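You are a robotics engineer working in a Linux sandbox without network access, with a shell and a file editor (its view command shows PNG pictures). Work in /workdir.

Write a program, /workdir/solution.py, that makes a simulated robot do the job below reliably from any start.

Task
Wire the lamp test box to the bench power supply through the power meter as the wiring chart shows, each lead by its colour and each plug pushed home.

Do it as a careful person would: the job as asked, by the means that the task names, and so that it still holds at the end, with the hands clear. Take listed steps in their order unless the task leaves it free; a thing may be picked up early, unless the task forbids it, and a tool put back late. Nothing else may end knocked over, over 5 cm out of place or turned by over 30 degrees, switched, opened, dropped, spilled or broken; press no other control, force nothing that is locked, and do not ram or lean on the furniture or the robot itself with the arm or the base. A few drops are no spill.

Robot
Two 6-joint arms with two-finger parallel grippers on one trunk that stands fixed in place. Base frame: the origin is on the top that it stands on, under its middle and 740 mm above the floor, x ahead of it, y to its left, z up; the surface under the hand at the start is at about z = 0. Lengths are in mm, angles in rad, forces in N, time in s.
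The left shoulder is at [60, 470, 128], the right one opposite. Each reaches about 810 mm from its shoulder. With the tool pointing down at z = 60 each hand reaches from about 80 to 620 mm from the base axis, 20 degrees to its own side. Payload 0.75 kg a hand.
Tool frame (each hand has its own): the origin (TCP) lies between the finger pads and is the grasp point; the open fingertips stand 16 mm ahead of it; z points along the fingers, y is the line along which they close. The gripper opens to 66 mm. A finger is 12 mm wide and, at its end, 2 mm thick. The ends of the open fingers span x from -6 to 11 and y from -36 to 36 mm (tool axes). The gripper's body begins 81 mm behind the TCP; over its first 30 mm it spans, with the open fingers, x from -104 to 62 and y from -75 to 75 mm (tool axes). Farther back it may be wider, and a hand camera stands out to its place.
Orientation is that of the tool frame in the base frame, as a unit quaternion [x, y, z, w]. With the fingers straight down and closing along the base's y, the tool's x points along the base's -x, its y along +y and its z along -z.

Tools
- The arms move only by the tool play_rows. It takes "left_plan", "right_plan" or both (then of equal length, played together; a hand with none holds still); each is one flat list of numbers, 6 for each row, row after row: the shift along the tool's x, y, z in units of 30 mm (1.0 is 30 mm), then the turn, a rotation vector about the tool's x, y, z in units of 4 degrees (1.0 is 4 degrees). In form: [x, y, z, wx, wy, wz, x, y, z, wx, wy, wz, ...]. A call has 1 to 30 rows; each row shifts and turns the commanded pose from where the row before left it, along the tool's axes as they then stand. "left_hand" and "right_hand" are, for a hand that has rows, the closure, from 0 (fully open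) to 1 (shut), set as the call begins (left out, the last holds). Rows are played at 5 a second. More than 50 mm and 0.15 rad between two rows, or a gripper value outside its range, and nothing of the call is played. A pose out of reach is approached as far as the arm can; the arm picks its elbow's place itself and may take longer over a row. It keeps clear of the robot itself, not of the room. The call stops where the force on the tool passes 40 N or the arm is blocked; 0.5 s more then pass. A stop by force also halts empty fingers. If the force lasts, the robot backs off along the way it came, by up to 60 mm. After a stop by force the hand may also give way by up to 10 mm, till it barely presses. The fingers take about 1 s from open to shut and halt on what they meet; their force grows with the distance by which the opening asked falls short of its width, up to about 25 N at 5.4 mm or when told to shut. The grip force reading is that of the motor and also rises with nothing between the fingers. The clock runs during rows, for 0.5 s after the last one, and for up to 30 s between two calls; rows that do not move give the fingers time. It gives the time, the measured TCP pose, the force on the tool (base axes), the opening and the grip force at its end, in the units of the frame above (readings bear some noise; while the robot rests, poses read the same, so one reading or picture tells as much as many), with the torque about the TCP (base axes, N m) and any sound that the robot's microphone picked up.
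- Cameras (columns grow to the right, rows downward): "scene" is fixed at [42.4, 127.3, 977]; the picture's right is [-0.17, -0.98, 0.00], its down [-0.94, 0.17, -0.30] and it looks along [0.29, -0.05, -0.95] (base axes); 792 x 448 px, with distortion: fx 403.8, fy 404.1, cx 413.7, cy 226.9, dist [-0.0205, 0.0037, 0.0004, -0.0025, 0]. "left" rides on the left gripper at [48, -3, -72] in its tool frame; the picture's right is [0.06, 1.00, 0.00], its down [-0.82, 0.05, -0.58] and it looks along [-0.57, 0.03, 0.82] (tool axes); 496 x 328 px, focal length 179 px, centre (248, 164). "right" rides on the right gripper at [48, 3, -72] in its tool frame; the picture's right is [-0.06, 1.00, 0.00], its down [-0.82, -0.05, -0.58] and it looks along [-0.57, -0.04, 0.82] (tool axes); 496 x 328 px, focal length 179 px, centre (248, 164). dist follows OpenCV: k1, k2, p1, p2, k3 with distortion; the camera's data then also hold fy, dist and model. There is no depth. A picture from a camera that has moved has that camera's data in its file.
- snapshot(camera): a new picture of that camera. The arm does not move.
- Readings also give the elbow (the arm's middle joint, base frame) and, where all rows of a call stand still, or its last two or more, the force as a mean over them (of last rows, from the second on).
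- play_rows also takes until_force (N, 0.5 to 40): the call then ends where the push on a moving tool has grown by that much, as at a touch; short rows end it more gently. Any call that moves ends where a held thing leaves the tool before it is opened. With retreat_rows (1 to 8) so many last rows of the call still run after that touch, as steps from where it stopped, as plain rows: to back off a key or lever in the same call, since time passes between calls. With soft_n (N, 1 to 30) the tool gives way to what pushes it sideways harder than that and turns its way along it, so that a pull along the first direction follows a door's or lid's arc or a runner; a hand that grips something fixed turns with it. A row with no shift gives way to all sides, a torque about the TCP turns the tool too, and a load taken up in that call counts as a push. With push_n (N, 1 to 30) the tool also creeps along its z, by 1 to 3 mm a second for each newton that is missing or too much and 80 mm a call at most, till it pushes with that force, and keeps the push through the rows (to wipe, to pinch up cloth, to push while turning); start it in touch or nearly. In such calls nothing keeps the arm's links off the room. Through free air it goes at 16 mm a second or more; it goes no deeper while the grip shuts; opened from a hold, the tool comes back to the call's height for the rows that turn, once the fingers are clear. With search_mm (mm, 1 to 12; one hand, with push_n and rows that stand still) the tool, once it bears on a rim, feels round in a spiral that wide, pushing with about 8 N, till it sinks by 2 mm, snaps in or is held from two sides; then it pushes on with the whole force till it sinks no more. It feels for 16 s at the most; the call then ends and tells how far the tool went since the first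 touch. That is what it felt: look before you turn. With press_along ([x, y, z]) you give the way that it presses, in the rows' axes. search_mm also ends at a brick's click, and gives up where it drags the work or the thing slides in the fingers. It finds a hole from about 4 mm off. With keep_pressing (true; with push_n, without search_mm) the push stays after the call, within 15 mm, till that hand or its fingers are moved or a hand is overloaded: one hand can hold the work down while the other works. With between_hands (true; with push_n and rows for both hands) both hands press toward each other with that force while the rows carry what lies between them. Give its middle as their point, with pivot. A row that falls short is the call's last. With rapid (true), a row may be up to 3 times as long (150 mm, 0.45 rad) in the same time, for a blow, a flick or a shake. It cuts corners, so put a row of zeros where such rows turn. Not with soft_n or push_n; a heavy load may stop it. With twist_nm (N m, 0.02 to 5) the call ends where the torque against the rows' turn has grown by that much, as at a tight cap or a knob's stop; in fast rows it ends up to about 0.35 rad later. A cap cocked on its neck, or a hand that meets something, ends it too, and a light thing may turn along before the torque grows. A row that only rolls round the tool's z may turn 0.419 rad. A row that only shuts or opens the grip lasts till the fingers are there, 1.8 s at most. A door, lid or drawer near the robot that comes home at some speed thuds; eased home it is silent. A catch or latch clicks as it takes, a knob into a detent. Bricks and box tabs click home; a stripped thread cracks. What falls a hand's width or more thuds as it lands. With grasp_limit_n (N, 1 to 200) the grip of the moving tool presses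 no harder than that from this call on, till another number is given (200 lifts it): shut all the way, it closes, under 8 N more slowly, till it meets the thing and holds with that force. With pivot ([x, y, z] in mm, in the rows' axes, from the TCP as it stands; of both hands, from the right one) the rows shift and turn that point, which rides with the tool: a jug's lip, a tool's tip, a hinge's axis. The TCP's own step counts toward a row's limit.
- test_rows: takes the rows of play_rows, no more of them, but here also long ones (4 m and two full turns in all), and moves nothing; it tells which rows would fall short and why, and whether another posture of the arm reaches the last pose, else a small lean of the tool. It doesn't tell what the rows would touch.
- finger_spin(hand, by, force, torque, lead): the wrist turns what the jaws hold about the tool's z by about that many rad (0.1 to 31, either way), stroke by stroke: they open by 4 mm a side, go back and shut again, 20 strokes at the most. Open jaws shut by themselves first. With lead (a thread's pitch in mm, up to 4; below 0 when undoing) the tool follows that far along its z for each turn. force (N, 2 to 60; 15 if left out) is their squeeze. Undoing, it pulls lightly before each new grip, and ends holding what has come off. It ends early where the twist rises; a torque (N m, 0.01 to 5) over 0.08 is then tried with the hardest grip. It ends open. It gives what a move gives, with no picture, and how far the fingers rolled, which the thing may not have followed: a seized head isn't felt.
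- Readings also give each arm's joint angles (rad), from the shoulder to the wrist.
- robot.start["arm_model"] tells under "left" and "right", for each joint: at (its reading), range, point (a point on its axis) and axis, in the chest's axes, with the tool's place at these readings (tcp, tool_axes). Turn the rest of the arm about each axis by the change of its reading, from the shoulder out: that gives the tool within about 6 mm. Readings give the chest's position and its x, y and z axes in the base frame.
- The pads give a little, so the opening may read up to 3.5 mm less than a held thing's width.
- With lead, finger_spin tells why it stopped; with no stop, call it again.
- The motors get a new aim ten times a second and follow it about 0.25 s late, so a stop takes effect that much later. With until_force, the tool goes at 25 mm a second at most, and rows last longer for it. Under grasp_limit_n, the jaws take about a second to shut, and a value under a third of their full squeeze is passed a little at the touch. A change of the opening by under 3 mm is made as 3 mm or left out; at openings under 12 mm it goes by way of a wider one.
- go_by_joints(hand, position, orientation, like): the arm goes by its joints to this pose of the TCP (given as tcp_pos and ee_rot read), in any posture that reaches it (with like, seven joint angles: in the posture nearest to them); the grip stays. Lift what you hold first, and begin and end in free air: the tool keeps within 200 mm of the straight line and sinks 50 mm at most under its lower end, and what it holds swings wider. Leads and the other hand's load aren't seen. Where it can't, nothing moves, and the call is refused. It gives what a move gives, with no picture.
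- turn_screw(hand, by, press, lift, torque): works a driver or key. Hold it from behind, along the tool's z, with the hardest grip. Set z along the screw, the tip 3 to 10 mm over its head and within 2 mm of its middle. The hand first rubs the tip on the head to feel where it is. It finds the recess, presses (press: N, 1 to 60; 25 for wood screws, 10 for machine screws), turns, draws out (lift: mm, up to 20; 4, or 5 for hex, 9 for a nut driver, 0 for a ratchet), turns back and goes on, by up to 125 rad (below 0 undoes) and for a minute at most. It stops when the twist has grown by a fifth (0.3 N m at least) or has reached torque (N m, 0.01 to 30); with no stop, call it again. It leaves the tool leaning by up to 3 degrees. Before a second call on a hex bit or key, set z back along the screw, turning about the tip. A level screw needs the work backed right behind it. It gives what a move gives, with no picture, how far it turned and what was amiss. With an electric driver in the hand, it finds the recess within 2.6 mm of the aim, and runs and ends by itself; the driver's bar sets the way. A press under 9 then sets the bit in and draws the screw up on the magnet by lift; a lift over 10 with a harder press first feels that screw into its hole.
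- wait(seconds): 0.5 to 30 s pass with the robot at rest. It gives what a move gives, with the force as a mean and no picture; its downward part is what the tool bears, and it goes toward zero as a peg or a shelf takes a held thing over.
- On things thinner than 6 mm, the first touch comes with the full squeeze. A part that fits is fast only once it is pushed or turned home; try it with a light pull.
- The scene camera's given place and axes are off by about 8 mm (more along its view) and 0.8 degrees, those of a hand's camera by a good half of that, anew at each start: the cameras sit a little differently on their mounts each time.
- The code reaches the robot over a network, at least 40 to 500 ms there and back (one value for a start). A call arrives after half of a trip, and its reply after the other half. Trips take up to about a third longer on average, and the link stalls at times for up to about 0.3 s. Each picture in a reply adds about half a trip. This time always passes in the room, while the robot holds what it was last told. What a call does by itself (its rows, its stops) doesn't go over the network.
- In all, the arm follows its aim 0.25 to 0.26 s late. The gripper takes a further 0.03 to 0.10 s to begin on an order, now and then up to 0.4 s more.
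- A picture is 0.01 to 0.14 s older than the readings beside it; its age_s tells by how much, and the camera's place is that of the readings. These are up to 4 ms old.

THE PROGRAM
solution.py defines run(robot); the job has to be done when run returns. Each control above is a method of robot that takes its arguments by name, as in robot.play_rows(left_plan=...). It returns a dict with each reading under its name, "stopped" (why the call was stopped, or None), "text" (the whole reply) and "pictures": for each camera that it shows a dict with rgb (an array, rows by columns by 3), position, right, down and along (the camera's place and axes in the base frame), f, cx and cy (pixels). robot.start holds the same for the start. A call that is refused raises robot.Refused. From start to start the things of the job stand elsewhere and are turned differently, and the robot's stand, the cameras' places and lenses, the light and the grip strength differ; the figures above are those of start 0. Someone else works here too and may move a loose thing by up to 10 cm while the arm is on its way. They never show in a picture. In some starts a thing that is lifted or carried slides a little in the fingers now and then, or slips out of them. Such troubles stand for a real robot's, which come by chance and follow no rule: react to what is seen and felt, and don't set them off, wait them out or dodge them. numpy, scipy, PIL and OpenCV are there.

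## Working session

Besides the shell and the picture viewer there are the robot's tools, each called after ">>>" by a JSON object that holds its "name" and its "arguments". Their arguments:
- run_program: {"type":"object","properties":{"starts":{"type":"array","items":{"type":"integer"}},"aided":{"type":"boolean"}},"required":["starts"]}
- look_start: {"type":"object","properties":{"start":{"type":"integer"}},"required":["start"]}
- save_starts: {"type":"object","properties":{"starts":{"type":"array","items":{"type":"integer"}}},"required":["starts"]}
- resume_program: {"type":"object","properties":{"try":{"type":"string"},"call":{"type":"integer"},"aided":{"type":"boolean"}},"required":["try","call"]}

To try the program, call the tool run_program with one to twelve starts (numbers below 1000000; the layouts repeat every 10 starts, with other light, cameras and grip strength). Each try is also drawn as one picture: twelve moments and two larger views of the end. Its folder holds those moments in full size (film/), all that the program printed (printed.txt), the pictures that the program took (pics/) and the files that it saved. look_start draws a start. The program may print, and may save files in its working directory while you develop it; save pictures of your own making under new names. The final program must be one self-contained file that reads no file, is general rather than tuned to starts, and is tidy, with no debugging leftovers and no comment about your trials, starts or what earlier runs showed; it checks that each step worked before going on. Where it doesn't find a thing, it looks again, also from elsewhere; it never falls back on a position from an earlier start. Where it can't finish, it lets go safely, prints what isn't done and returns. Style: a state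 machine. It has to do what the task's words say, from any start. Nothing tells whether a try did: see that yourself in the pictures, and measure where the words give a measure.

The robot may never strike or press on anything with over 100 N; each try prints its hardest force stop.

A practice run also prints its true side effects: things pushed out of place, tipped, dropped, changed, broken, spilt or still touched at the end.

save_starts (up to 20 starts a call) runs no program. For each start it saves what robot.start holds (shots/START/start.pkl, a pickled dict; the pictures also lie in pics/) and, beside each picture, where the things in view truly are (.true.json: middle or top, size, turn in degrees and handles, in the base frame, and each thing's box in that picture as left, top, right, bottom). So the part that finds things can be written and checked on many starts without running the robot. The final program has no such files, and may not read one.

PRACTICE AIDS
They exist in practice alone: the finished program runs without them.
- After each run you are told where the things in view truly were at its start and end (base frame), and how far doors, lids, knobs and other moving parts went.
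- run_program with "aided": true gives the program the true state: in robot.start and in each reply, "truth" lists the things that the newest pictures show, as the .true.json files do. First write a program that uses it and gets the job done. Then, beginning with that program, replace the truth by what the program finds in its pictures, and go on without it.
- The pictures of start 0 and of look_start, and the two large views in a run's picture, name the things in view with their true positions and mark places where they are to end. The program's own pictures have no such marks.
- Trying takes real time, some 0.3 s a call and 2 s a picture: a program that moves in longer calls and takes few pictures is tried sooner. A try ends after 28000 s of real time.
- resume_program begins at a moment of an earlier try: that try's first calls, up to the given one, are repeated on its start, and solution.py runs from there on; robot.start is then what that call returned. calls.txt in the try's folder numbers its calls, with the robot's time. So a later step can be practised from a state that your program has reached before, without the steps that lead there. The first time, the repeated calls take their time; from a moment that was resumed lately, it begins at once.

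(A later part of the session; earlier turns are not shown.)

>>> {"name": "run_program", "arguments": {"starts": [200,201,202,203,204,205,206,207,208,209], "aided": true}}

```text
start 200: the program ran to its end; ended at 861 s after 533 calls; force stops 0; side effects: none; picture: runs/046_start200/film.png
truly, at the start (base frame, mm): red test lead middle [312.0, 253.0, 3.0]; red banana plug middle [315.0, 150.0, 6.0], turned 12.0 degrees; red banana plug middle [354.0, 159.0, 6.0], turned -165.0 degrees; black test lead middle [213.0, 285.0, 3.0]; black banana plug middle [201.0, 183.0, 6.0], turned -9.0 degrees; black banana plug middle [240.0, 186.0, 6.0], turned 2.0 degrees; yellow test lead middle [326.0, -42.0, 3.0]; yellow banana plug middle [297.0, 57.0, 6.0], turned 2.0 degrees; yellow banana plug middle [337.0, 60.0, 6.0], turned 4.0 degrees; blue test lead middle [194.0, -83.0, 3.0]; blue banana plug middle [189.0, 20.0, 6.0], turned 177.0 degrees; blue banana plug middle [229.0, 14.0, 6.0], turned 179.0 degrees; lamp test box middle [446.0, -70.0, 48.0], turned -93.0 degrees; power meter middle [485.0, 100.0, 51.0], turned -90.0 degrees; bench power supply middle [479.0, 270.0, 66.0], turned -90.0 degrees
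truly, at the end (base frame, mm): red test lead middle [304.0, 225.0, 19.0]; red banana plug middle [401.0, 164.0, 36.0], turned 87.0 degrees; red banana plug middle [400.0, 288.0, 36.0], turned -88.0 degrees; black test lead middle [304.0, 187.0, 20.0]; black banana plug middle [401.0, 126.0, 36.0], turned 87.0 degrees; black banana plug middle [400.0, 248.0, 36.0], turned 89.0 degrees; yellow test lead middle [288.0, 30.0, 21.0]; yellow banana plug middle [401.0, 74.0, 36.0], turned -92.0 degrees; yellow banana plug middle [363.0, -45.0, 36.0], turned -94.0 degrees; blue test lead middle [286.0, -12.0, 22.0]; blue banana plug middle [401.0, 36.0, 36.0], turned 91.0 degrees; blue banana plug middle [360.0, -85.0, 36.0], turned -98.0 degrees; blue workshop t-shirt middle [328.0, -492.0, 44.0], its own corners (two of the hem, then the upper outer ends) [[422.0, -484.0, 4.0], [318.0, -512.0, 2.0], [409.0, -364.0, 12.0], [397.0, -552.0, 1.0]], the middle of its top edge [218.0, -460.0, 4.0], 12% lying open; bench power supply middle [479.0, 269.0, 66.0], turned -89.0 degrees; power meter middle [486.0, 100.0, 51.0], turned -90.0 degrees; lamp test box middle [446.0, -70.0, 48.0], turned -93.0 degrees
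all eight plugs are home

start 201: the program ran to its end; ended at 900 s after 576 calls; force stops 0; side effects: none; picture: runs/046_start201/film.png
truly, at the start (base frame, mm): red test lead middle [323.0, 354.0, 3.0]; red banana plug middle [310.0, 251.0, 6.0], turned 3.0 degrees; red banana plug middle [350.0, 254.0, 6.0], turned -175.0 degrees; black test lead middle [244.0, 319.0, 3.0]; black banana plug middle [228.0, 217.0, 6.0], turned -10.0 degrees; black banana plug middle [268.0, 218.0, 6.0], turned 0.0 degrees; yellow test lead middle [334.0, -58.0, 3.0]; yellow banana plug middle [322.0, 44.0, 6.0], turned -8.0 degrees; yellow banana plug middle [362.0, 41.0, 6.0], turned -6.0 degrees; blue test lead middle [289.0, 62.0, 3.0]; blue banana plug middle [308.0, 163.0, 6.0], turned 165.0 degrees; blue banana plug middle [345.0, 149.0, 6.0], turned -84.0 degrees; blue workshop t-shirt middle [328.0, -443.0, 44.0], its own corners (two of the hem, then the upper outer ends) [[422.0, -434.0, 4.0], [318.0, -462.0, 2.0], [409.0, -314.0, 12.0], [397.0, -502.0, 1.0]], the middle of its top edge [218.0, -410.0, 4.0], 12% lying open; bench power supply middle [479.0, 320.0, 66.0], turned -90.0 degrees; power meter middle [485.0, 150.0, 51.0], turned -90.0 degrees; light switch rocker middle [734.0, 500.0, 453.0], turned to 7.0 degrees (shut -7.0, open 7.0)
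truly, at the end (base frame, mm): red test lead middle [305.0, 275.0, 19.0]; red banana plug middle [401.0, 214.0, 36.0], turned 88.0 degrees; red banana plug middle [400.0, 338.0, 36.0], turned 88.0 degrees; black test lead middle [305.0, 237.0, 20.0]; black banana plug middle [401.0, 176.0, 36.0], turned 88.0 degrees; black banana plug middle [400.0, 298.0, 36.0], turned 91.0 degrees; yellow test lead middle [300.0, 70.0, 20.0]; yellow banana plug middle [401.0, 124.0, 36.0], turned 92.0 degrees; yellow banana plug middle [390.0, 4.0, 36.0], turned -92.0 degrees; blue test lead middle [319.0, 39.0, 23.0]; blue banana plug middle [401.0, 86.0, 36.0], turned -92.0 degrees; blue banana plug middle [389.0, -36.0, 36.0], turned -93.0 degrees; blue workshop t-shirt middle [328.0, -443.0, 44.0], its own corners (two of the hem, then the upper outer ends) [[422.0, -434.0, 4.0], [318.0, -462.0, 2.0], [409.0, -314.0, 12.0], [397.0, -502.0, 1.0]], the middle of its top edge [218.0, -410.0, 4.0], 12% lying open; bench power supply middle [480.0, 319.0, 66.0], turned -89.0 degrees; power meter middle [486.0, 150.0, 51.0], turned -90.0 degrees
truly, parts that move: light switch rocker turns from -7 (shut) to 7 (open) degrees: 7 at the start, 7 to 7 on the way, 7 at the end
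all eight plugs are home

start 202: the program ran to its end; ended at 814 s after 505 calls; force stops 0; side effects: none; picture: runs/046_start202/film.png
truly, at the start (base frame, mm): red test lead middle [387.0, 300.0, 3.0]; red banana plug middle [320.0, 221.0, 6.0], turned -30.0 degrees; red banana plug middle [355.0, 202.0, 6.0], turned 152.0 degrees; black test lead middle [235.0, 168.0, 3.0]; black banana plug middle [204.0, 70.0, 6.0], turned -19.0 degrees; black banana plug middle [244.0, 66.0, 6.0], turned -9.0 degrees; yellow test lead middle [344.0, -111.0, 3.0]; yellow banana plug middle [319.0, -10.0, 6.0], turned -1.0 degrees; yellow banana plug middle [359.0, -8.0, 6.0], turned 2.0 degrees; blue test lead middle [244.0, -212.0, 3.0]; blue banana plug middle [223.0, -111.0, 6.0], turned -174.0 degrees; blue banana plug middle [263.0, -111.0, 6.0], turned -172.0 degrees; lamp test box middle [476.0, -125.0, 48.0], turned -93.0 degrees; bench power supply middle [479.0, 220.0, 66.0], turned -90.0 degrees; power meter middle [485.0, 50.0, 51.0], turned -90.0 degrees
truly, at the end (base frame, mm): red test lead middle [305.0, 177.0, 19.0]; red banana plug middle [401.0, 114.0, 36.0], turned 89.0 degrees; red banana plug middle [400.0, 239.0, 36.0], turned -88.0 degrees; black test lead middle [304.0, 137.0, 20.0]; black banana plug middle [401.0, 76.0, 36.0], turned 89.0 degrees; black banana plug middle [399.0, 199.0, 36.0], turned -90.0 degrees; yellow test lead middle [301.0, -34.0, 20.0]; yellow banana plug middle [401.0, 24.0, 36.0], turned 94.0 degrees; yellow banana plug middle [392.0, -101.0, 36.0], turned -95.0 degrees; blue test lead middle [300.0, -73.0, 19.0]; blue banana plug middle [401.0, -14.0, 36.0], turned 92.0 degrees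; blue banana plug middle [390.0, -141.0, 36.0], turned -95.0 degrees; blue workshop t-shirt middle [328.0, -543.0, 44.0], its own corners (two of the hem, then the upper outer ends) [[422.0, -534.0, 4.0], [318.0, -562.0, 2.0], [409.0, -414.0, 12.0], [397.0, -602.0, 1.0]], the middle of its top edge [218.0, -510.0, 4.0], 12% lying open; bench power supply middle [480.0, 219.0, 66.0], turned -89.0 degrees; lamp test box middle [476.0, -125.0, 48.0], turned -93.0 degrees; power meter middle [486.0, 50.0, 51.0], turned -90.0 degrees
all eight plugs are home

start 203: the program ran to its end; ended at 1231 s after 620 calls; force stops 0; side effects: none; picture: runs/046_start203/film.png
truly, at the start (base frame, mm): red test lead middle [332.0, 402.0, 3.0]; red banana plug middle [299.0, 304.0, 6.0], turned -8.0 degrees; red banana plug middle [339.0, 299.0, 6.0], turned 174.0 degrees; black test lead middle [263.0, 289.0, 3.0]; black banana plug middle [235.0, 189.0, 6.0], turned -14.0 degrees; black banana plug middle [275.0, 186.0, 6.0], turned -7.0 degrees; yellow test lead middle [278.0, -22.0, 3.0]; yellow banana plug middle [299.0, 79.0, 6.0], turned -24.0 degrees; yellow banana plug middle [336.0, 63.0, 6.0], turned -24.0 degrees; blue test lead middle [334.0, 104.0, 7.0]; blue banana plug middle [310.0, 204.0, 6.0], turned -1.0 degrees; blue banana plug middle [350.0, 204.0, 6.0], turned 0.0 degrees; blue workshop t-shirt middle [328.0, -443.0, 44.0], its own corners (two of the hem, then the upper outer ends) [[422.0, -434.0, 4.0], [318.0, -462.0, 2.0], [409.0, -314.0, 12.0], [397.0, -502.0, 1.0]], the middle of its top edge [218.0, -410.0, 4.0], 12% lying open; bench power supply middle [479.0, 320.0, 66.0], turned -90.0 degrees; power meter middle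 [485.0, 150.0, 51.0], turned -90.0 degrees
truly, at the end (base frame, mm): red test lead middle [305.0, 278.0, 22.0]; red banana plug middle [401.0, 214.0, 36.0], turned 90.0 degrees; red banana plug middle [401.0, 341.0, 36.0], turned -89.0 degrees; black test lead middle [305.0, 240.0, 20.0]; black banana plug middle [401.0, 176.0, 36.0], turned 89.0 degrees; black banana plug middle [400.0, 301.0, 36.0], turned 89.0 degrees; yellow test lead middle [304.0, 62.0, 20.0]; yellow banana plug middle [401.0, 124.0, 36.0], turned 90.0 degrees; yellow banana plug middle [400.0, 5.0, 36.0], turned -90.0 degrees; blue test lead middle [325.0, 33.0, 19.0]; blue banana plug middle [401.0, 86.0, 36.0], turned 91.0 degrees; blue banana plug middle [400.0, -35.0, 36.0], turned -92.0 degrees; blue workshop t-shirt middle [328.0, -443.0, 44.0], its own corners (two of the hem, then the upper outer ends) [[422.0, -434.0, 4.0], [318.0, -462.0, 2.0], [409.0, -314.0, 12.0], [397.0, -502.0, 1.0]], the middle of its top edge [218.0, -410.0, 4.0], 12% lying open; bench power supply middle [480.0, 321.0, 66.0], turned -90.0 degrees; power meter middle [486.0, 150.0, 51.0], turned -90.0 degrees
all eight plugs are home

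start 204: the program ran to its end; ended at 1009 s after 538 calls; force stops 0; side effects: none; picture: runs/046_start204/film.png
truly, at the start (base frame, mm): red test lead middle [248.0, 286.0, 3.0]; red banana plug middle [279.0, 188.0, 6.0], turned 28.0 degrees; red banana plug middle [314.0, 207.0, 6.0], turned -150.0 degrees; black test lead middle [202.0, 178.0, 3.0]; black banana plug middle [228.0, 78.0, 6.0], turned 13.0 degrees; black banana plug middle [264.0, 96.0, 6.0], turned 23.0 degrees; yellow test lead middle [370.0, -118.0, 3.0]; yellow banana plug middle [302.0, -40.0, 6.0], turned 29.0 degrees; yellow banana plug middle [336.0, -20.0, 6.0], turned 30.0 degrees; blue test lead middle [247.0, -149.0, 3.0]; blue banana plug middle [190.0, -64.0, 6.0], turned -151.0 degrees; blue banana plug middle [226.0, -48.0, 6.0], turned -149.0 degrees; lamp test box middle [485.0, -115.0, 48.0], turned -90.0 degrees; power meter middle [485.0, 50.0, 51.0], turned -90.0 degrees; bench power supply middle [468.0, 227.0, 66.0], turned -91.0 degrees
truly, at the end (base frame, mm): red test lead middle [302.0, 181.0, 19.0]; red banana plug middle [401.0, 114.0, 36.0], turned -89.0 degrees; red banana plug middle [392.0, 253.0, 36.0], turned -89.0 degrees; black test lead middle [308.0, 149.0, 29.0]; black banana plug middle [401.0, 76.0, 36.0], turned 89.0 degrees; black banana plug middle [391.0, 213.0, 36.0], turned -88.0 degrees; yellow test lead middle [311.0, -44.0, 18.0]; yellow banana plug middle [401.0, 24.0, 36.0], turned -93.0 degrees; blue test lead middle [303.0, -73.0, 22.0]; blue banana plug middle [401.0, -14.0, 36.0], turned 95.0 degrees; blue workshop t-shirt middle [328.0, -542.0, 44.0], its own corners (two of the hem, then the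 upper outer ends) [[422.0, -534.0, 4.0], [318.0, -562.0, 2.0], [409.0, -414.0, 12.0], [397.0, -602.0, 1.0]], the middle of its top edge [218.0, -510.0, 4.0], 12% lying open; bench power supply middle [471.0, 232.0, 66.0], turned -91.0 degrees; lamp test box middle [484.0, -114.0, 48.0], turned -91.0 degrees; power meter middle [486.0, 50.0, 51.0], turned -90.0 degrees
lay_down: there is no place to lay the plug down
all eight plugs are home

start 205: the program ran to its end; ended at 1139 s after 593 calls; force stops 0; side effects: none; picture: runs/046_start205/film.png
truly, at the start (base frame, mm): red test lead middle [346.0, 239.0, 3.0]; red banana plug middle [331.0, 137.0, 6.0], turned 2.0 degrees; red banana plug middle [371.0, 139.0, 6.0], turned -175.0 degrees; black test lead middle [293.0, 313.0, 3.0]; black banana plug middle [220.0, 240.0, 6.0], turned -47.0 degrees; black banana plug middle [253.0, 218.0, 6.0], turned -37.0 degrees; yellow test lead middle [317.0, -96.0, 3.0]; yellow banana plug middle [323.0, 8.0, 6.0], turned -18.0 degrees; yellow banana plug middle [362.0, -2.0, 6.0], turned -16.0 degrees; blue test lead middle [178.0, -20.0, 3.0]; blue banana plug middle [158.0, 81.0, 6.0], turned -175.0 degrees; blue banana plug middle [198.0, 81.0, 6.0], turned -172.0 degrees; lamp test box middle [485.0, -65.0, 48.0], turned -90.0 degrees; power meter middle [485.0, 100.0, 51.0], turned -90.0 degrees; bench power supply middle [442.0, 273.0, 66.0], turned -90.0 degrees
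truly, at the end (base frame, mm): red test lead middle [306.0, 232.0, 21.0]; red banana plug middle [401.0, 164.0, 36.0], turned 90.0 degrees; red banana plug middle [400.0, 301.0, 36.0], turned -91.0 degrees; black test lead middle [305.0, 195.0, 19.0]; black banana plug middle [401.0, 126.0, 36.0], turned 89.0 degrees; black banana plug middle [398.0, 261.0, 36.0], turned -89.0 degrees; yellow test lead middle [304.0, 15.0, 20.0]; yellow banana plug middle [401.0, 74.0, 36.0], turned 92.0 degrees; yellow banana plug middle [400.0, -45.0, 36.0], turned -91.0 degrees; blue test lead middle [305.0, -24.0, 20.0]; blue banana plug middle [401.0, 36.0, 36.0], turned 96.0 degrees; blue banana plug middle [400.0, -85.0, 36.0], turned -91.0 degrees; blue workshop t-shirt middle [328.0, -493.0, 44.0], its own corners (two of the hem, then the upper outer ends) [[422.0, -484.0, 4.0], [318.0, -512.0, 2.0], [409.0, -364.0, 12.0], [397.0, -552.0, 1.0]], the middle of its top edge [218.0, -460.0, 4.0], 12% lying open; bench power supply middle [478.0, 279.0, 66.0], turned -92.0 degrees; power meter middle [486.0, 100.0, 51.0], turned -90.0 degrees; lamp test box middle [485.0, -65.0, 48.0], turned -90.0 degrees
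all eight plugs are home

start 206: the program ran to its end; ended at 1366 s after 777 calls; force stops 0; side effects: none; picture: runs/046_start206/film.png
truly, at the start (base frame, mm): red test lead middle [267.0, 379.0, 3.0]; red banana plug middle [309.0, 285.0, 6.0], turned 35.0 degrees; red banana plug middle [342.0, 309.0, 6.0], turned -143.0 degrees; black test lead middle [215.0, 301.0, 3.0]; black banana plug middle [182.0, 203.0, 6.0], turned -21.0 degrees; black banana plug middle [221.0, 198.0, 6.0], turned -10.0 degrees; yellow test lead middle [320.0, 85.0, 3.0]; yellow banana plug middle [316.0, 188.0, 6.0], turned -20.0 degrees; yellow banana plug middle [355.0, 182.0, 6.0], turned -10.0 degrees; blue test lead middle [288.0, -3.0, 4.0]; blue banana plug middle [273.0, 101.0, 6.0], turned 178.0 degrees; blue banana plug middle [315.0, 94.0, 6.0], turned 167.0 degrees; blue workshop t-shirt middle [328.0, -443.0, 44.0], its own corners (two of the hem, then the upper outer ends) [[422.0, -434.0, 4.0], [318.0, -462.0, 2.0], [409.0, -314.0, 12.0], [397.0, -502.0, 1.0]], the middle of its top edge [218.0, -410.0, 4.0], 12% lying open; bench power supply middle [479.0, 320.0, 66.0], turned -90.0 degrees; power meter middle [485.0, 150.0, 51.0], turned -90.0 degrees
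truly, at the end (base frame, mm): red test lead middle [318.0, 268.0, 24.0]; red banana plug middle [401.0, 340.0, 36.0], turned 90.0 degrees; red banana plug middle [401.0, 214.0, 36.0], turned 89.0 degrees; black test lead middle [318.0, 245.0, 24.0]; black banana plug middle [401.0, 176.0, 36.0], turned -92.0 degrees; black banana plug middle [401.0, 300.0, 36.0], turned -84.0 degrees; yellow test lead middle [316.0, 69.0, 20.0]; yellow banana plug middle [401.0, 124.0, 36.0], turned -90.0 degrees; yellow banana plug middle [400.0, 3.0, 36.0], turned 89.0 degrees; blue test lead middle [343.0, 28.0, 26.0]; blue banana plug middle [400.0, -37.0, 36.0], turned 91.0 degrees; blue banana plug middle [401.0, 86.0, 36.0], turned 90.0 degrees; blue workshop t-shirt middle [328.0, -443.0, 44.0], its own corners (two of the hem, then the upper outer ends) [[422.0, -434.0, 4.0], [318.0, -462.0, 2.0], [409.0, -314.0, 12.0], [397.0, -502.0, 1.0]], the middle of its top edge [218.0, -410.0, 4.0], 12% lying open; bench power supply middle [480.0, 320.0, 66.0], turned -90.0 degrees; power meter middle [486.0, 150.0, 51.0], turned -90.0 degrees
all eight plugs are home

start 207: the program ran to its end; ended at 1044 s after 623 calls; force stops 0; side effects: none; picture: runs/046_start207/film.png
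truly, at the start (base frame, mm): red test lead middle [347.0, 377.0, 3.0]; red banana plug middle [312.0, 280.0, 6.0], turned -9.0 degrees; red banana plug middle [352.0, 274.0, 6.0], turned 173.0 degrees; black test lead middle [261.0, 243.0, 3.0]; black banana plug middle [194.0, 165.0, 6.0], turned -39.0 degrees; black banana plug middle [228.0, 145.0, 6.0], turned -32.0 degrees; yellow test lead middle [319.0, 26.0, 3.0]; yellow banana plug middle [331.0, 129.0, 6.0], turned -21.0 degrees; yellow banana plug middle [369.0, 116.0, 6.0], turned -19.0 degrees; blue test lead middle [205.0, -100.0, 3.0]; blue banana plug middle [235.0, -1.0, 6.0], turned -178.0 degrees; lamp test box middle [485.0, -65.0, 48.0], turned -90.0 degrees; power meter middle [485.0, 100.0, 51.0], turned -90.0 degrees; bench power supply middle [479.0, 270.0, 66.0], turned -90.0 degrees
truly, at the end (base frame, mm): red test lead middle [310.0, 210.0, 22.0]; red banana plug middle [401.0, 164.0, 36.0], turned 87.0 degrees; red banana plug middle [401.0, 289.0, 36.0], turned -90.0 degrees; black test lead middle [306.0, 189.0, 18.0]; black banana plug middle [401.0, 126.0, 36.0], turned 88.0 degrees; black banana plug middle [401.0, 249.0, 36.0], turned 86.0 degrees; yellow test lead middle [303.0, 12.0, 23.0]; yellow banana plug middle [401.0, 74.0, 36.0], turned 95.0 degrees; yellow banana plug middle [400.0, -45.0, 36.0], turned -92.0 degrees; blue test lead middle [305.0, -30.0, 20.0]; blue banana plug middle [401.0, 36.0, 36.0], turned -92.0 degrees; blue banana plug middle [400.0, -85.0, 36.0], turned -90.0 degrees; blue workshop t-shirt middle [328.0, -493.0, 44.0], its own corners (two of the hem, then the upper outer ends) [[422.0, -484.0, 4.0], [318.0, -512.0, 2.0], [409.0,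 -364.0, 12.0], [397.0, -552.0, 1.0]], the middle of its top edge [218.0, -460.0, 4.0], 12% lying open; bench power supply middle [480.0, 269.0, 66.0], turned -90.0 degrees; power meter middle [486.0, 100.0, 51.0], turned -90.0 degrees; lamp test box middle [485.0, -65.0, 48.0], turned -90.0 degrees
all eight plugs are home

start 208: the program ran to its end; ended at 1263 s after 720 calls; force stops 0; side effects: none; picture: runs/046_start208/film.png
truly, at the start (base frame, mm): red test lead middle [283.0, 332.0, 3.0]; red banana plug middle [290.0, 227.0, 6.0], turned 20.0 degrees; red banana plug middle [328.0, 242.0, 6.0], turned -158.0 degrees; black test lead middle [237.0, 429.0, 3.0]; black banana plug middle [210.0, 330.0, 6.0], turned -17.0 degrees; black banana plug middle [250.0, 327.0, 6.0], turned -5.0 degrees; yellow test lead middle [269.0, -81.0, 3.0]; yellow banana plug middle [306.0, 15.0, 6.0], turned -36.0 degrees; yellow banana plug middle [340.0, -6.0, 6.0], turned -33.0 degrees; blue test lead middle [168.0, -48.0, 3.0]; blue banana plug middle [175.0, 55.0, 6.0], turned 171.0 degrees; blue banana plug middle [214.0, 45.0, 6.0], turned 173.0 degrees; blue workshop t-shirt middle [328.0, -443.0, 44.0], its own corners (two of the hem, then the upper outer ends) [[422.0, -434.0, 4.0], [318.0, -462.0, 2.0], [409.0, -314.0, 12.0], [397.0, -502.0, 1.0]], the middle of its top edge [218.0, -410.0, 4.0], 12% lying open; bench power supply middle [479.0, 320.0, 66.0], turned -90.0 degrees; power meter middle [485.0, 150.0, 51.0], turned -90.0 degrees
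truly, at the end (base frame, mm): red test lead middle [306.0, 280.0, 20.0]; red banana plug middle [401.0, 214.0, 36.0], turned -87.0 degrees; red banana plug middle [401.0, 340.0, 36.0], turned -88.0 degrees; black test lead middle [314.0, 264.0, 21.0]; black banana plug middle [401.0, 177.0, 36.0], turned 89.0 degrees; black banana plug middle [401.0, 300.0, 36.0], turned 89.0 degrees; yellow test lead middle [306.0, 69.0, 29.0]; yellow banana plug middle [401.0, 124.0, 36.0], turned 91.0 degrees; yellow banana plug middle [394.0, 23.0, 36.0], turned 79.0 degrees; blue test lead middle [304.0, 47.0, 26.0]; blue banana plug middle [401.0, 86.0, 36.0], turned 89.0 degrees; blue banana plug middle [388.0, -16.0, 36.0], turned 79.0 degrees; blue workshop t-shirt middle [328.0, -443.0, 44.0], its own corners (two of the hem, then the upper outer ends) [[422.0, -434.0, 4.0], [318.0, -462.0, 2.0], [409.0, -314.0, 12.0], [397.0, -502.0, 1.0]], the middle of its top edge [218.0, -410.0, 4.0], 12% lying open; bench power supply middle [480.0, 320.0, 66.0], turned -90.0 degrees; power meter middle [486.0, 150.0, 51.0], turned -90.0 degrees
read_chart: the wiring chart could not be read
lift: the blue plug lies badly in the fingers
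lift: the blue plug has slipped from the fingers
all eight plugs are home

start 209: the program ran to its end; ended at 1054 s after 701 calls; force stops 0; side effects: none; picture: runs/046_start209/film.png
truly, at the start (base frame, mm): red test lead middle [351.0, 172.0, 3.0]; red banana plug middle [302.0, 81.0, 6.0], turned -18.0 degrees; red banana plug middle [341.0, 70.0, 6.0], turned 165.0 degrees; black test lead middle [328.0, 293.0, 3.0]; black banana plug middle [306.0, 192.0, 6.0], turned -11.0 degrees; black banana plug middle [346.0, 192.0, 6.0], turned -4.0 degrees; yellow test lead middle [337.0, -115.0, 3.0]; yellow banana plug middle [315.0, -14.0, 6.0], turned 0.0 degrees; yellow banana plug middle [355.0, -14.0, 6.0], turned 0.0 degrees; blue test lead middle [245.0, -97.0, 3.0]; blue banana plug middle [196.0, -6.0, 6.0], turned -157.0 degrees; blue banana plug middle [234.0, 6.0, 6.0], turned -155.0 degrees; lamp test box middle [443.0, -154.0, 48.0], turned -117.0 degrees; bench power supply middle [466.0, 232.0, 66.0], turned -84.0 degrees; power meter middle [485.0, 50.0, 51.0], turned -90.0 degrees
truly, at the end (base frame, mm): red test lead middle [308.0, 177.0, 25.0]; red banana plug middle [401.0, 114.0, 36.0], turned 90.0 degrees; red banana plug middle [397.0, 254.0, 36.0], turned 92.0 degrees; black test lead middle [305.0, 144.0, 20.0]; black banana plug middle [401.0, 76.0, 36.0], turned 88.0 degrees; black banana plug middle [398.0, 214.0, 36.0], turned -77.0 degrees; yellow test lead middle [376.0, -25.0, 33.0]; yellow banana plug middle [401.0, 24.0, 36.0], turned -90.0 degrees; blue test lead middle [293.0, -17.0, 19.0]; blue banana plug middle [363.0, -94.0, 36.0], turned -131.0 degrees; blue workshop t-shirt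 middle [328.0, -542.0, 44.0], its own corners (two of the hem, then the upper outer ends) [[422.0, -534.0, 4.0], [318.0, -562.0, 2.0], [409.0, -414.0, 12.0], [397.0, -602.0, 1.0]], the middle of its top edge [218.0, -510.0, 4.0], 12% lying open; bench power supply middle [478.0, 238.0, 66.0], turned -87.0 degrees; lamp test box middle [441.0, -135.0, 48.0], turned -131.0 degrees; power meter middle [486.0, 50.0, 51.0], turned -90.0 degrees
hold_lamp: the free hand cannot reach the lamp box
all eight plugs are home
```

```bash
cd /workdir; grep -h "^chart\|TROUBLE\|SCRAMBLED -" runs/046_start208/log.txt | cut -c1-150; echo; grep -n "== read_chart" -A40 runs/046_start208/log.txt | grep "   \* \|== \|^[0-9]*-chart" | cut -c1-100 | head -30; for r in runs/03[68]* runs/046*; do echo -n "$(grep '^chart' $r/log.txt | awk '{printf "%s ",$2}')| "; done
```

```text
chart 0.16 [ 87 207] black black black black black black blue black
chart 0.37 [100 139] red black red black yellow blue yellow blue
chart 0.34 [ 98 140] red black red black yellow blue yellow blue
move SCRAMBLED -
chart 0.16 [ 85 200] black black black yellow black black blue black
chart 0.37 [ 98 141] red black red black yellow blue yellow blue
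chart 0.34 [120 140] red black black black yellow blue black blue
chart 0.33 [119 143] red black black black yellow blue black blue
TROUBLE read_chart the wiring chart could not be read 
chart 0.36 [100 140] red black red black yellow blue yellow blue
chart 0.33 [118 142] red black black black yellow blue black blue
chart 0.16 [ 85 105] black black black black black black black black
chart 0.32 [ 98 142] red black red black yellow blue yellow blue
TROUBLE lift the blue plug lies badly in the fingers 
TROUBLE lift the blue plug has slipped from the fingers 

57:== read_chart call 34 t 52.4 real 129
60-      * 36 v017 left
63-      * 38 v018 left
66-      * 40 v019 left
67-chart 0.16 [ 87 207] black black black black black black blue black
70-      * 42 v020 left
71-chart 0.37 [100 139] red black red black yellow blue yellow blue
74-      * 44 v021 left
75-chart 0.34 [ 98 140] red black red black yellow blue yellow blue
76-== find_plugs call 44 t 85.4 real 153
80-      * 46 v022 left
82-== choose_shift call 46 t 88.7 real 156
85-== pick call 46 t 88.7 real 156
91-      * 49 v023 right
97-      * 51 v024 right
450:== read_chart call 194 t 342.8 real 407
453-      * 196 v062 left
454-chart 0.16 [ 85 200] black black black yellow black black blue black
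457-      * 198 v063 left
460-      * 200 v064 left
463-      * 202 v065 left
464-chart 0.37 [ 98 141] red black red black yellow blue yellow blue
467-      * 204 v066 left
468-chart 0.34 [120 140] red black black black yellow blue black blue
471-      * 206 v067 left
474-      * 208 v068 left
477-      * 210 v069 left
478-chart 0.33 [119 143] red black black black yellow blue black blue
480-== recover call 210 t 380.5 real 428
481-== next_lead call 210 t 380.5 real 428
0.26 0.26 0.34 | 0.32 0.31 | 0.3 0.31 | 0.35 0.4 | 0.29 0.27 0.33 | 0.26 0.27 | 0.29 0.29 0.35 | 0.28 0.32 | 0.35 0.34 | 0.32 0.23 | 0.35 0.31 | 0.33 0.35 | 0.32 0.3 | 0.35 0.36 | 0.26 0.29 | 0.32 0.3 | 0.36 0.39 | 0.32 0.31 | 0.26 0.31 | 0.27 0.26 | 0.31 0.3 0.3 0.31 | 0.22 0.21 0.21 0.19 | 0.22 0.17 0.21 0.25 0.21 | 0.27 0.27 0.27 0.23 | 0.3 0.32 0.3 0.3 | 0.31 0.32 0.32 0.32 | 0.32 0.37 0.31 0.37 | 0.31 0.29 0.32 0.29 | 0.16 0.37 0.34 0.16 0.37 0.34 0.33 0.36 0.33 0.16 0.32 | 0.32 0.32 0.32 0.33 | 
```

```bash
cd /workdir && ls && ls runs | tail -15 && wc -l src/*.py && grep -n "chart" src/*.py | head -50
```

```text
__pycache__
an1.py
an2.py
an3.py
an4.py
an5.py
an6.py
an7.py
build.py
crop.py
devlib.py
dl.py
e1.py
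ed.py
exp.py
exp2.py
exp_scramble.py
fake.py
ge.py
jumps.py
lay.py
log.txt
mont.py
nm.py
pics
runs
sh.sh
shots
sm.py
solution.py
src
start0
t1.py
t10.py
t11.py
t12.py
t13.py
t14.py
t15.py
t2.py
t20.py
t21.py
t22.py
t23.py
t24.py
t25.py
t26.py
t27.py
t28.py
t29.py
t3.py
t30.py
t31.py
t32.py
t33.py
t34.py
t35.py
t36.py
t37.py
t38.py
t39.py
t4.py
t40.py
t41.py
t42.py
t5.py
t6.py
t7.py
t8.py
t9.py
tidy.py
tmp
043_start88
043_start89
043_start92
044_start88
045_start88
046_start200
046_start201
046_start202
046_start203
046_start204
046_start205
046_start206
046_start207
046_start208
046_start209
   149 src/a_head.py
   411 src/b_vision.py
   174 src/c_arm.py
   330 src/d_scene.py
   200 src/e_robot.py
   945 src/f_job.py
    66 src/z_dev.py
  2275 total
src/a_head.py:1:"""Wire the lamp test box to the bench supply through the power meter, as the chart shows.
src/a_head.py:40:# The chart: its terminals' places from left to right, and the light that each ink takes from the paper.
src/d_scene.py:105:def chart_colours(view, meter):
src/d_scene.py:106:    """The colour of the wire at each terminal of the chart behind the meter; None if it is not plain."""
src/d_scene.py:130:    log('chart', round(best, 2), dots[0], *order)  #D
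src/f_job.py:23:# Looks at the chart: back from the meter, height, then heading and tilt in degrees.
src/f_job.py:64:        self.wiring = {}  # terminal -> colour that the chart asks for
src/f_job.py:139:        return self.read_chart
src/f_job.py:141:    def read_chart(self):
src/f_job.py:142:        """Read the chart till two pictures agree."""
src/f_job.py:146:            order = view and chart_colours(view, meter)
src/f_job.py:151:        raise Trouble('the wiring chart could not be read')
```

```bash
cd /workdir && cp tmp/final_8b.py solution.py && sed -n 1,149p src/a_head.py && sed -n 60,140p src/d_scene.py
```

```text
"""Wire the lamp test box to the bench supply through the power meter, as the chart shows.

Lengths are in mm, angles in rad, forces in N. Everything is found with the two hand cameras.
"""
import itertools
import re
from dataclasses import dataclass, field, replace

import cv2
import numpy as np
from scipy.optimize import least_squares
from scipy.spatial.transform import Rotation

UP = np.array([0.0, 0.0, 1.0])
DEG = np.pi / 180
COLOURS = ('red', 'black', 'yellow', 'blue')

# A banana plug, as pieces of cones (from, radius, to, radius) along its axis. The origin is the
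# middle of its body, and the pin points toward plus.
PLUG_RADIUS = 6.0
PLUG_FRONT, PLUG_TIP, PLUG_TAIL = 12.5, 29.5, -24.5
PLUG_SHELL = ((-12.1, 5.7, PLUG_FRONT, 5.85), (PLUG_TAIL, 2.3, -12.1, 4.4), (-29.0, 1.75, PLUG_TAIL, 1.75))
PLUG_PIN = (PLUG_FRONT, 1.9, PLUG_TIP - 0.5, 1.5)
PLUG_ENDS = (((9, 5.85, PLUG_FRONT, 5.85), PLUG_PIN), ((-12.1, 5.7, -11, 5.7), PLUG_SHELL[1]))  # what the fingers leave bare
SEATED_NOSE = 14.5  # from the middle of a seated plug's outline to the panel
BRASS = 0.42  # how yellow a pin looks, next to yellow plastic

# The boxes: width, depth, height, and the sockets as (offset to the left, colour of the collar).
SOCKET_HEIGHT, COLLAR_RADIUS = 36.0, 9.0
BOX_SIZE = {'supply': (130, 150, 132), 'meter': (180, 150, 102), 'lamp': (120, 150, 95)}
BOX_SOCKETS = {'supply': ((20, 'red'), (-20, 'black')),
               'meter': ((64, 'red'), (26, 'black'), (-26, 'red'), (-64, 'black')),
               'lamp': ((20, 'red'), (-20, 'black'))}

# The part of the bench on which leads are looked for, as a grid of points.
BENCH_STEP, CABLE_STEP = 1.5, 5.0
BENCH = np.stack(np.broadcast_arrays(np.arange(90, 470, BENCH_STEP)[:, None], np.arange(-400, 560, BENCH_STEP),
                                     PLUG_RADIUS), -1)

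# The chart: its terminals' places from left to right, and the light that each ink takes from the paper.
CHART_DOTS = (-159, -125, -52, -20, 24, 56, 125, 159)
CHART_INKS = {'red': (0.1, 0.7, 0.7), 'black': (0.7, 0.7, 0.7), 'yellow': (0.03, 0.15, 0.65), 'blue': (0.7, 0.55, 0.25)}

# Outline of one finger as its camera sees it (tool axes, y from the pad's face).
FINGER_OUTLINE = np.array([[18.8, 28.4, -42.5], [7.4, 1.5, 16.0], [7.4, 0.3, 16.0],
                           [-2.4, 0.3, 16.0], [-27.2, 7.0, -53.5]])
PAD_MIDDLE = np.array([2.5, 0.0, 11.0])  # where the pads bear on a plug
FINGERTIP = np.array([7.4, 0.0, 16.0])  # the corner of the fingers that meets the bench first
GRIP_TILT = 24 * DEG  # the pin then shows between the fingers, and the hand clears the boxes
GRIP_BACK = 6.0  # the tool point's place behind the middle of a plug's body


class Trouble(Exception):
    """A step did not work out."""


# ---------------------------------------------------------------------------------- geometry

def unit(vector):
    return vector / np.linalg.norm(vector)


def level(heading):
    """The horizontal unit vector of a heading, or of each of several."""
    return np.stack([np.cos(heading), np.sin(heading), 0.0 * heading], -1)


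def heading_of(vector):
    return np.arctan2(vector[1], vector[0])


def wrap(angle):
    return (angle + np.pi) % (2 * np.pi) - np.pi


def turn(rotation_vector):
    return cv2.Rodrigues(np.asarray(rotation_vector, float))[0]


def turn_between(axes_from, axes_to):
    """The rotation vector, in the first axes, that carries them into the second."""
    return Rotation.from_matrix(axes_from.T @ axes_to).as_rotvec()


def rot_y(angle):
    c, s = np.cos(angle), np.sin(angle)
    return np.array([[c, 0, s], [0, 1, 0], [-s, 0, c]])


def rot_z(angle):
    c, s = np.cos(angle), np.sin(angle)
    return np.array([[c, -s, 0], [s, c, 0], [0, 0, 1]])


def tool_axes(heading, tilt, lean=0.0):
    """Fingers down, tilted toward the heading and rolled about it (plus: the wrist to the right)."""
    return rot_z(heading) @ turn([lean, 0, 0]) @ rot_y(np.pi - tilt)


@dataclass
class Box:
    """A box on the bench: the middle of its front face's foot, the way plugs go in, the colour of
    the plug that stands in each of its sockets, and the sockets whose plug is not yet home."""
    name: str
    foot: np.ndarray
    heading: float
    filled: dict = field(default_factory=dict)
    ajar: set = field(default_factory=set)

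    def point(self, inward, left, height):
        return self.foot + rot_z(self.heading) @ [inward, left, height]

    def socket(self, index):
        return self.point(0, BOX_SOCKETS[self.name][index][0], SOCKET_HEIGHT)

    def plug(self, index):
        """A plug that is home in a socket."""
        return Plug(self.filled.get(index), self.socket(index) - PLUG_FRONT * level(self.heading), level(self.heading))


@dataclass(eq=False)
class Plug:
    """A plug: the middle of its body and the way its pin points. Of one seen in a picture also how well
    it matched, how clearly it showed, and how much of each lead lies in the way of taking it."""
    colour: str
    middle: np.ndarray
    axis: np.ndarray
    match: float = 0.0
    clearness: float = 0.0
    clutter: dict = field(default_factory=dict)

    @property
    def tip(self):
        return self.middle + PLUG_TIP * self.axis

    @property
    def left(self):
        return np.cross(UP, self.axis)

    def points(self, *along):
        return self.middle + np.outer(along, self.axis)

    def distance(self, other):
        return np.linalg.norm(self.middle - other.middle)

    def balls(self):
        """The plug and the stiff first stretch of its cable as balls (x, y, z, radius)."""
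        along = np.arange(8, -41, -8)
        return np.column_stack([self.points(*along), np.where(along > -20, PLUG_RADIUS, 3.5)])


def calibrate(arms, boxes, sockets, marks):
    """Fit the joints' offsets, the cameras' tilt and the boxes' places to all sightings.
    marks holds, for each plug seen more than once, its (view, pixel) pairs."""
    names = list(boxes)
    views = {sighting[0] for sighting in sockets} | {view for mark in marks for view, _ in mark}
    spread = np.tile([0.8, 0.9, 0.9, 2.2, 1.7, 1.7, 0.4, 0.4, 0.4], len(arms))
    start = [np.r_[arm.offsets, arm.mount_turn] / DEG for arm in arms]
    start += [np.r_[boxes[name].foot[:2], boxes[name].heading / DEG] for name in names]

    def misfit(values):
        for arm, part in zip(arms, values[:len(spread)].reshape(-1, 9) * DEG):
            arm.offsets, arm.mount_turn = part[:6], part[6:]
        for name, (x, y, heading) in zip(names, values[len(spread):].reshape(-1, 3)):
            boxes[name] = Box(name, np.array([x, y, 0.0]), heading * DEG)
        for view in views:
            view.place()
        errors = [view.project(boxes[name].socket(index)) - pixel for view, name, index, pixel in sockets]
        for mark in marks:
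            spots = [view.on_level(pixel, PLUG_RADIUS) for view, pixel in mark]
            spot = np.average(spots, 0, [view.scale_at(spot) ** 2 for (view, _), spot in zip(mark, spots)])
            errors += [0.7 * (view.project(spot) - pixel) for view, pixel in mark]
        return np.concatenate(errors + [0.7 * values[:len(spread)] / spread])

    values = np.concatenate(start)
    for robust in (6.0, 1.5):
        values = solve(misfit, values, np.full(len(values), 0.01), 8, robust)
    return float(np.median(np.abs(misfit(values))))


def group_plugs(found):
    """Sort (view, plug) pairs into groups that show the same plug, the nearest view first."""
    groups = []
    for view, plug in sorted(found, key=lambda pair: -pair[1].clearness):
        for group in groups:
            first = group[0][1]
            if first.colour == plug.colour and first.distance(plug) < 13:
                group.append((view, plug))
                break
        else:
            groups.append([(view, plug)])
    return groups


def chart_colours(view, meter):
    """The colour of the wire at each terminal of the chart behind the meter; None if it is not plain."""
    lefts, heights = np.arange(300, -301, -1.0), np.arange(330, 190, -1.0)[:, None]
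    sheet = np.stack(np.broadcast_arrays(meter.foot[0] + 176 + heights / 3, meter.foot[1] + lefts, heights), -1)
    shown = np.isfinite(view.at(view.share['red'], sheet))
    if shown.mean() < 0.3:
        return None
    flat = np.nan_to_num(view.at(view.balanced, sheet)) * shown[..., None]
    flat = flat / np.percentile(flat[shown], 85, axis=0).astype(np.float32)
    radius = np.hypot(*np.mgrid[-10:11, -10:11])
    disc, ring = radius < 4, np.abs(radius - 8.5) < 1
    spots = cv2.filter2D(flat.min(2), -1, ring / ring.sum() - disc / disc.sum())
    spots *= cv2.erode(shown.astype(np.uint8), np.ones((15, 15)))
    best, dots = 0.15, None
    for scale in np.arange(0.88, 1.13, 0.01):
        for slope in np.arange(-0.06, 0.061, 0.015):
            shifts = np.rint(np.outer(CHART_DOTS, [slope, scale])).astype(int)
            layers = np.array([np.roll(spots, -shift, (0, 1)) for shift in shifts])
            scores = (layers.min(0) + layers.mean(0) / 4)[12:-12, 180:-180]
            if scores.max() > best:
                best, dots = scores.max(), shifts + np.unravel_index(scores.argmax(), scores.shape) + (12, 180)
    if dots is None:
        return None
    inks = 1 - cv2.GaussianBlur(flat, (0, 0), 1.5)[dots[:, 0], dots[:, 1]]
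    order = [max(CHART_INKS, key=lambda colour: unit(np.array(CHART_INKS[colour])) @ ink) for ink in inks]
    log('chart', round(best, 2), dots[0], *order)  #D
    return order if all(order.count(colour) == 2 for colour in COLOURS) else None


def cable_share(view, plug, along, across, colour):
    """The share of some spots around a lying plug that show a lead of this colour."""
    spots = plug.points(*along)[:, None] + np.outer(across, plug.left)
    return float((np.nan_to_num(view.at(view.share[colour], spots)) > 0.6).mean())


def clutter(view, plug):
```

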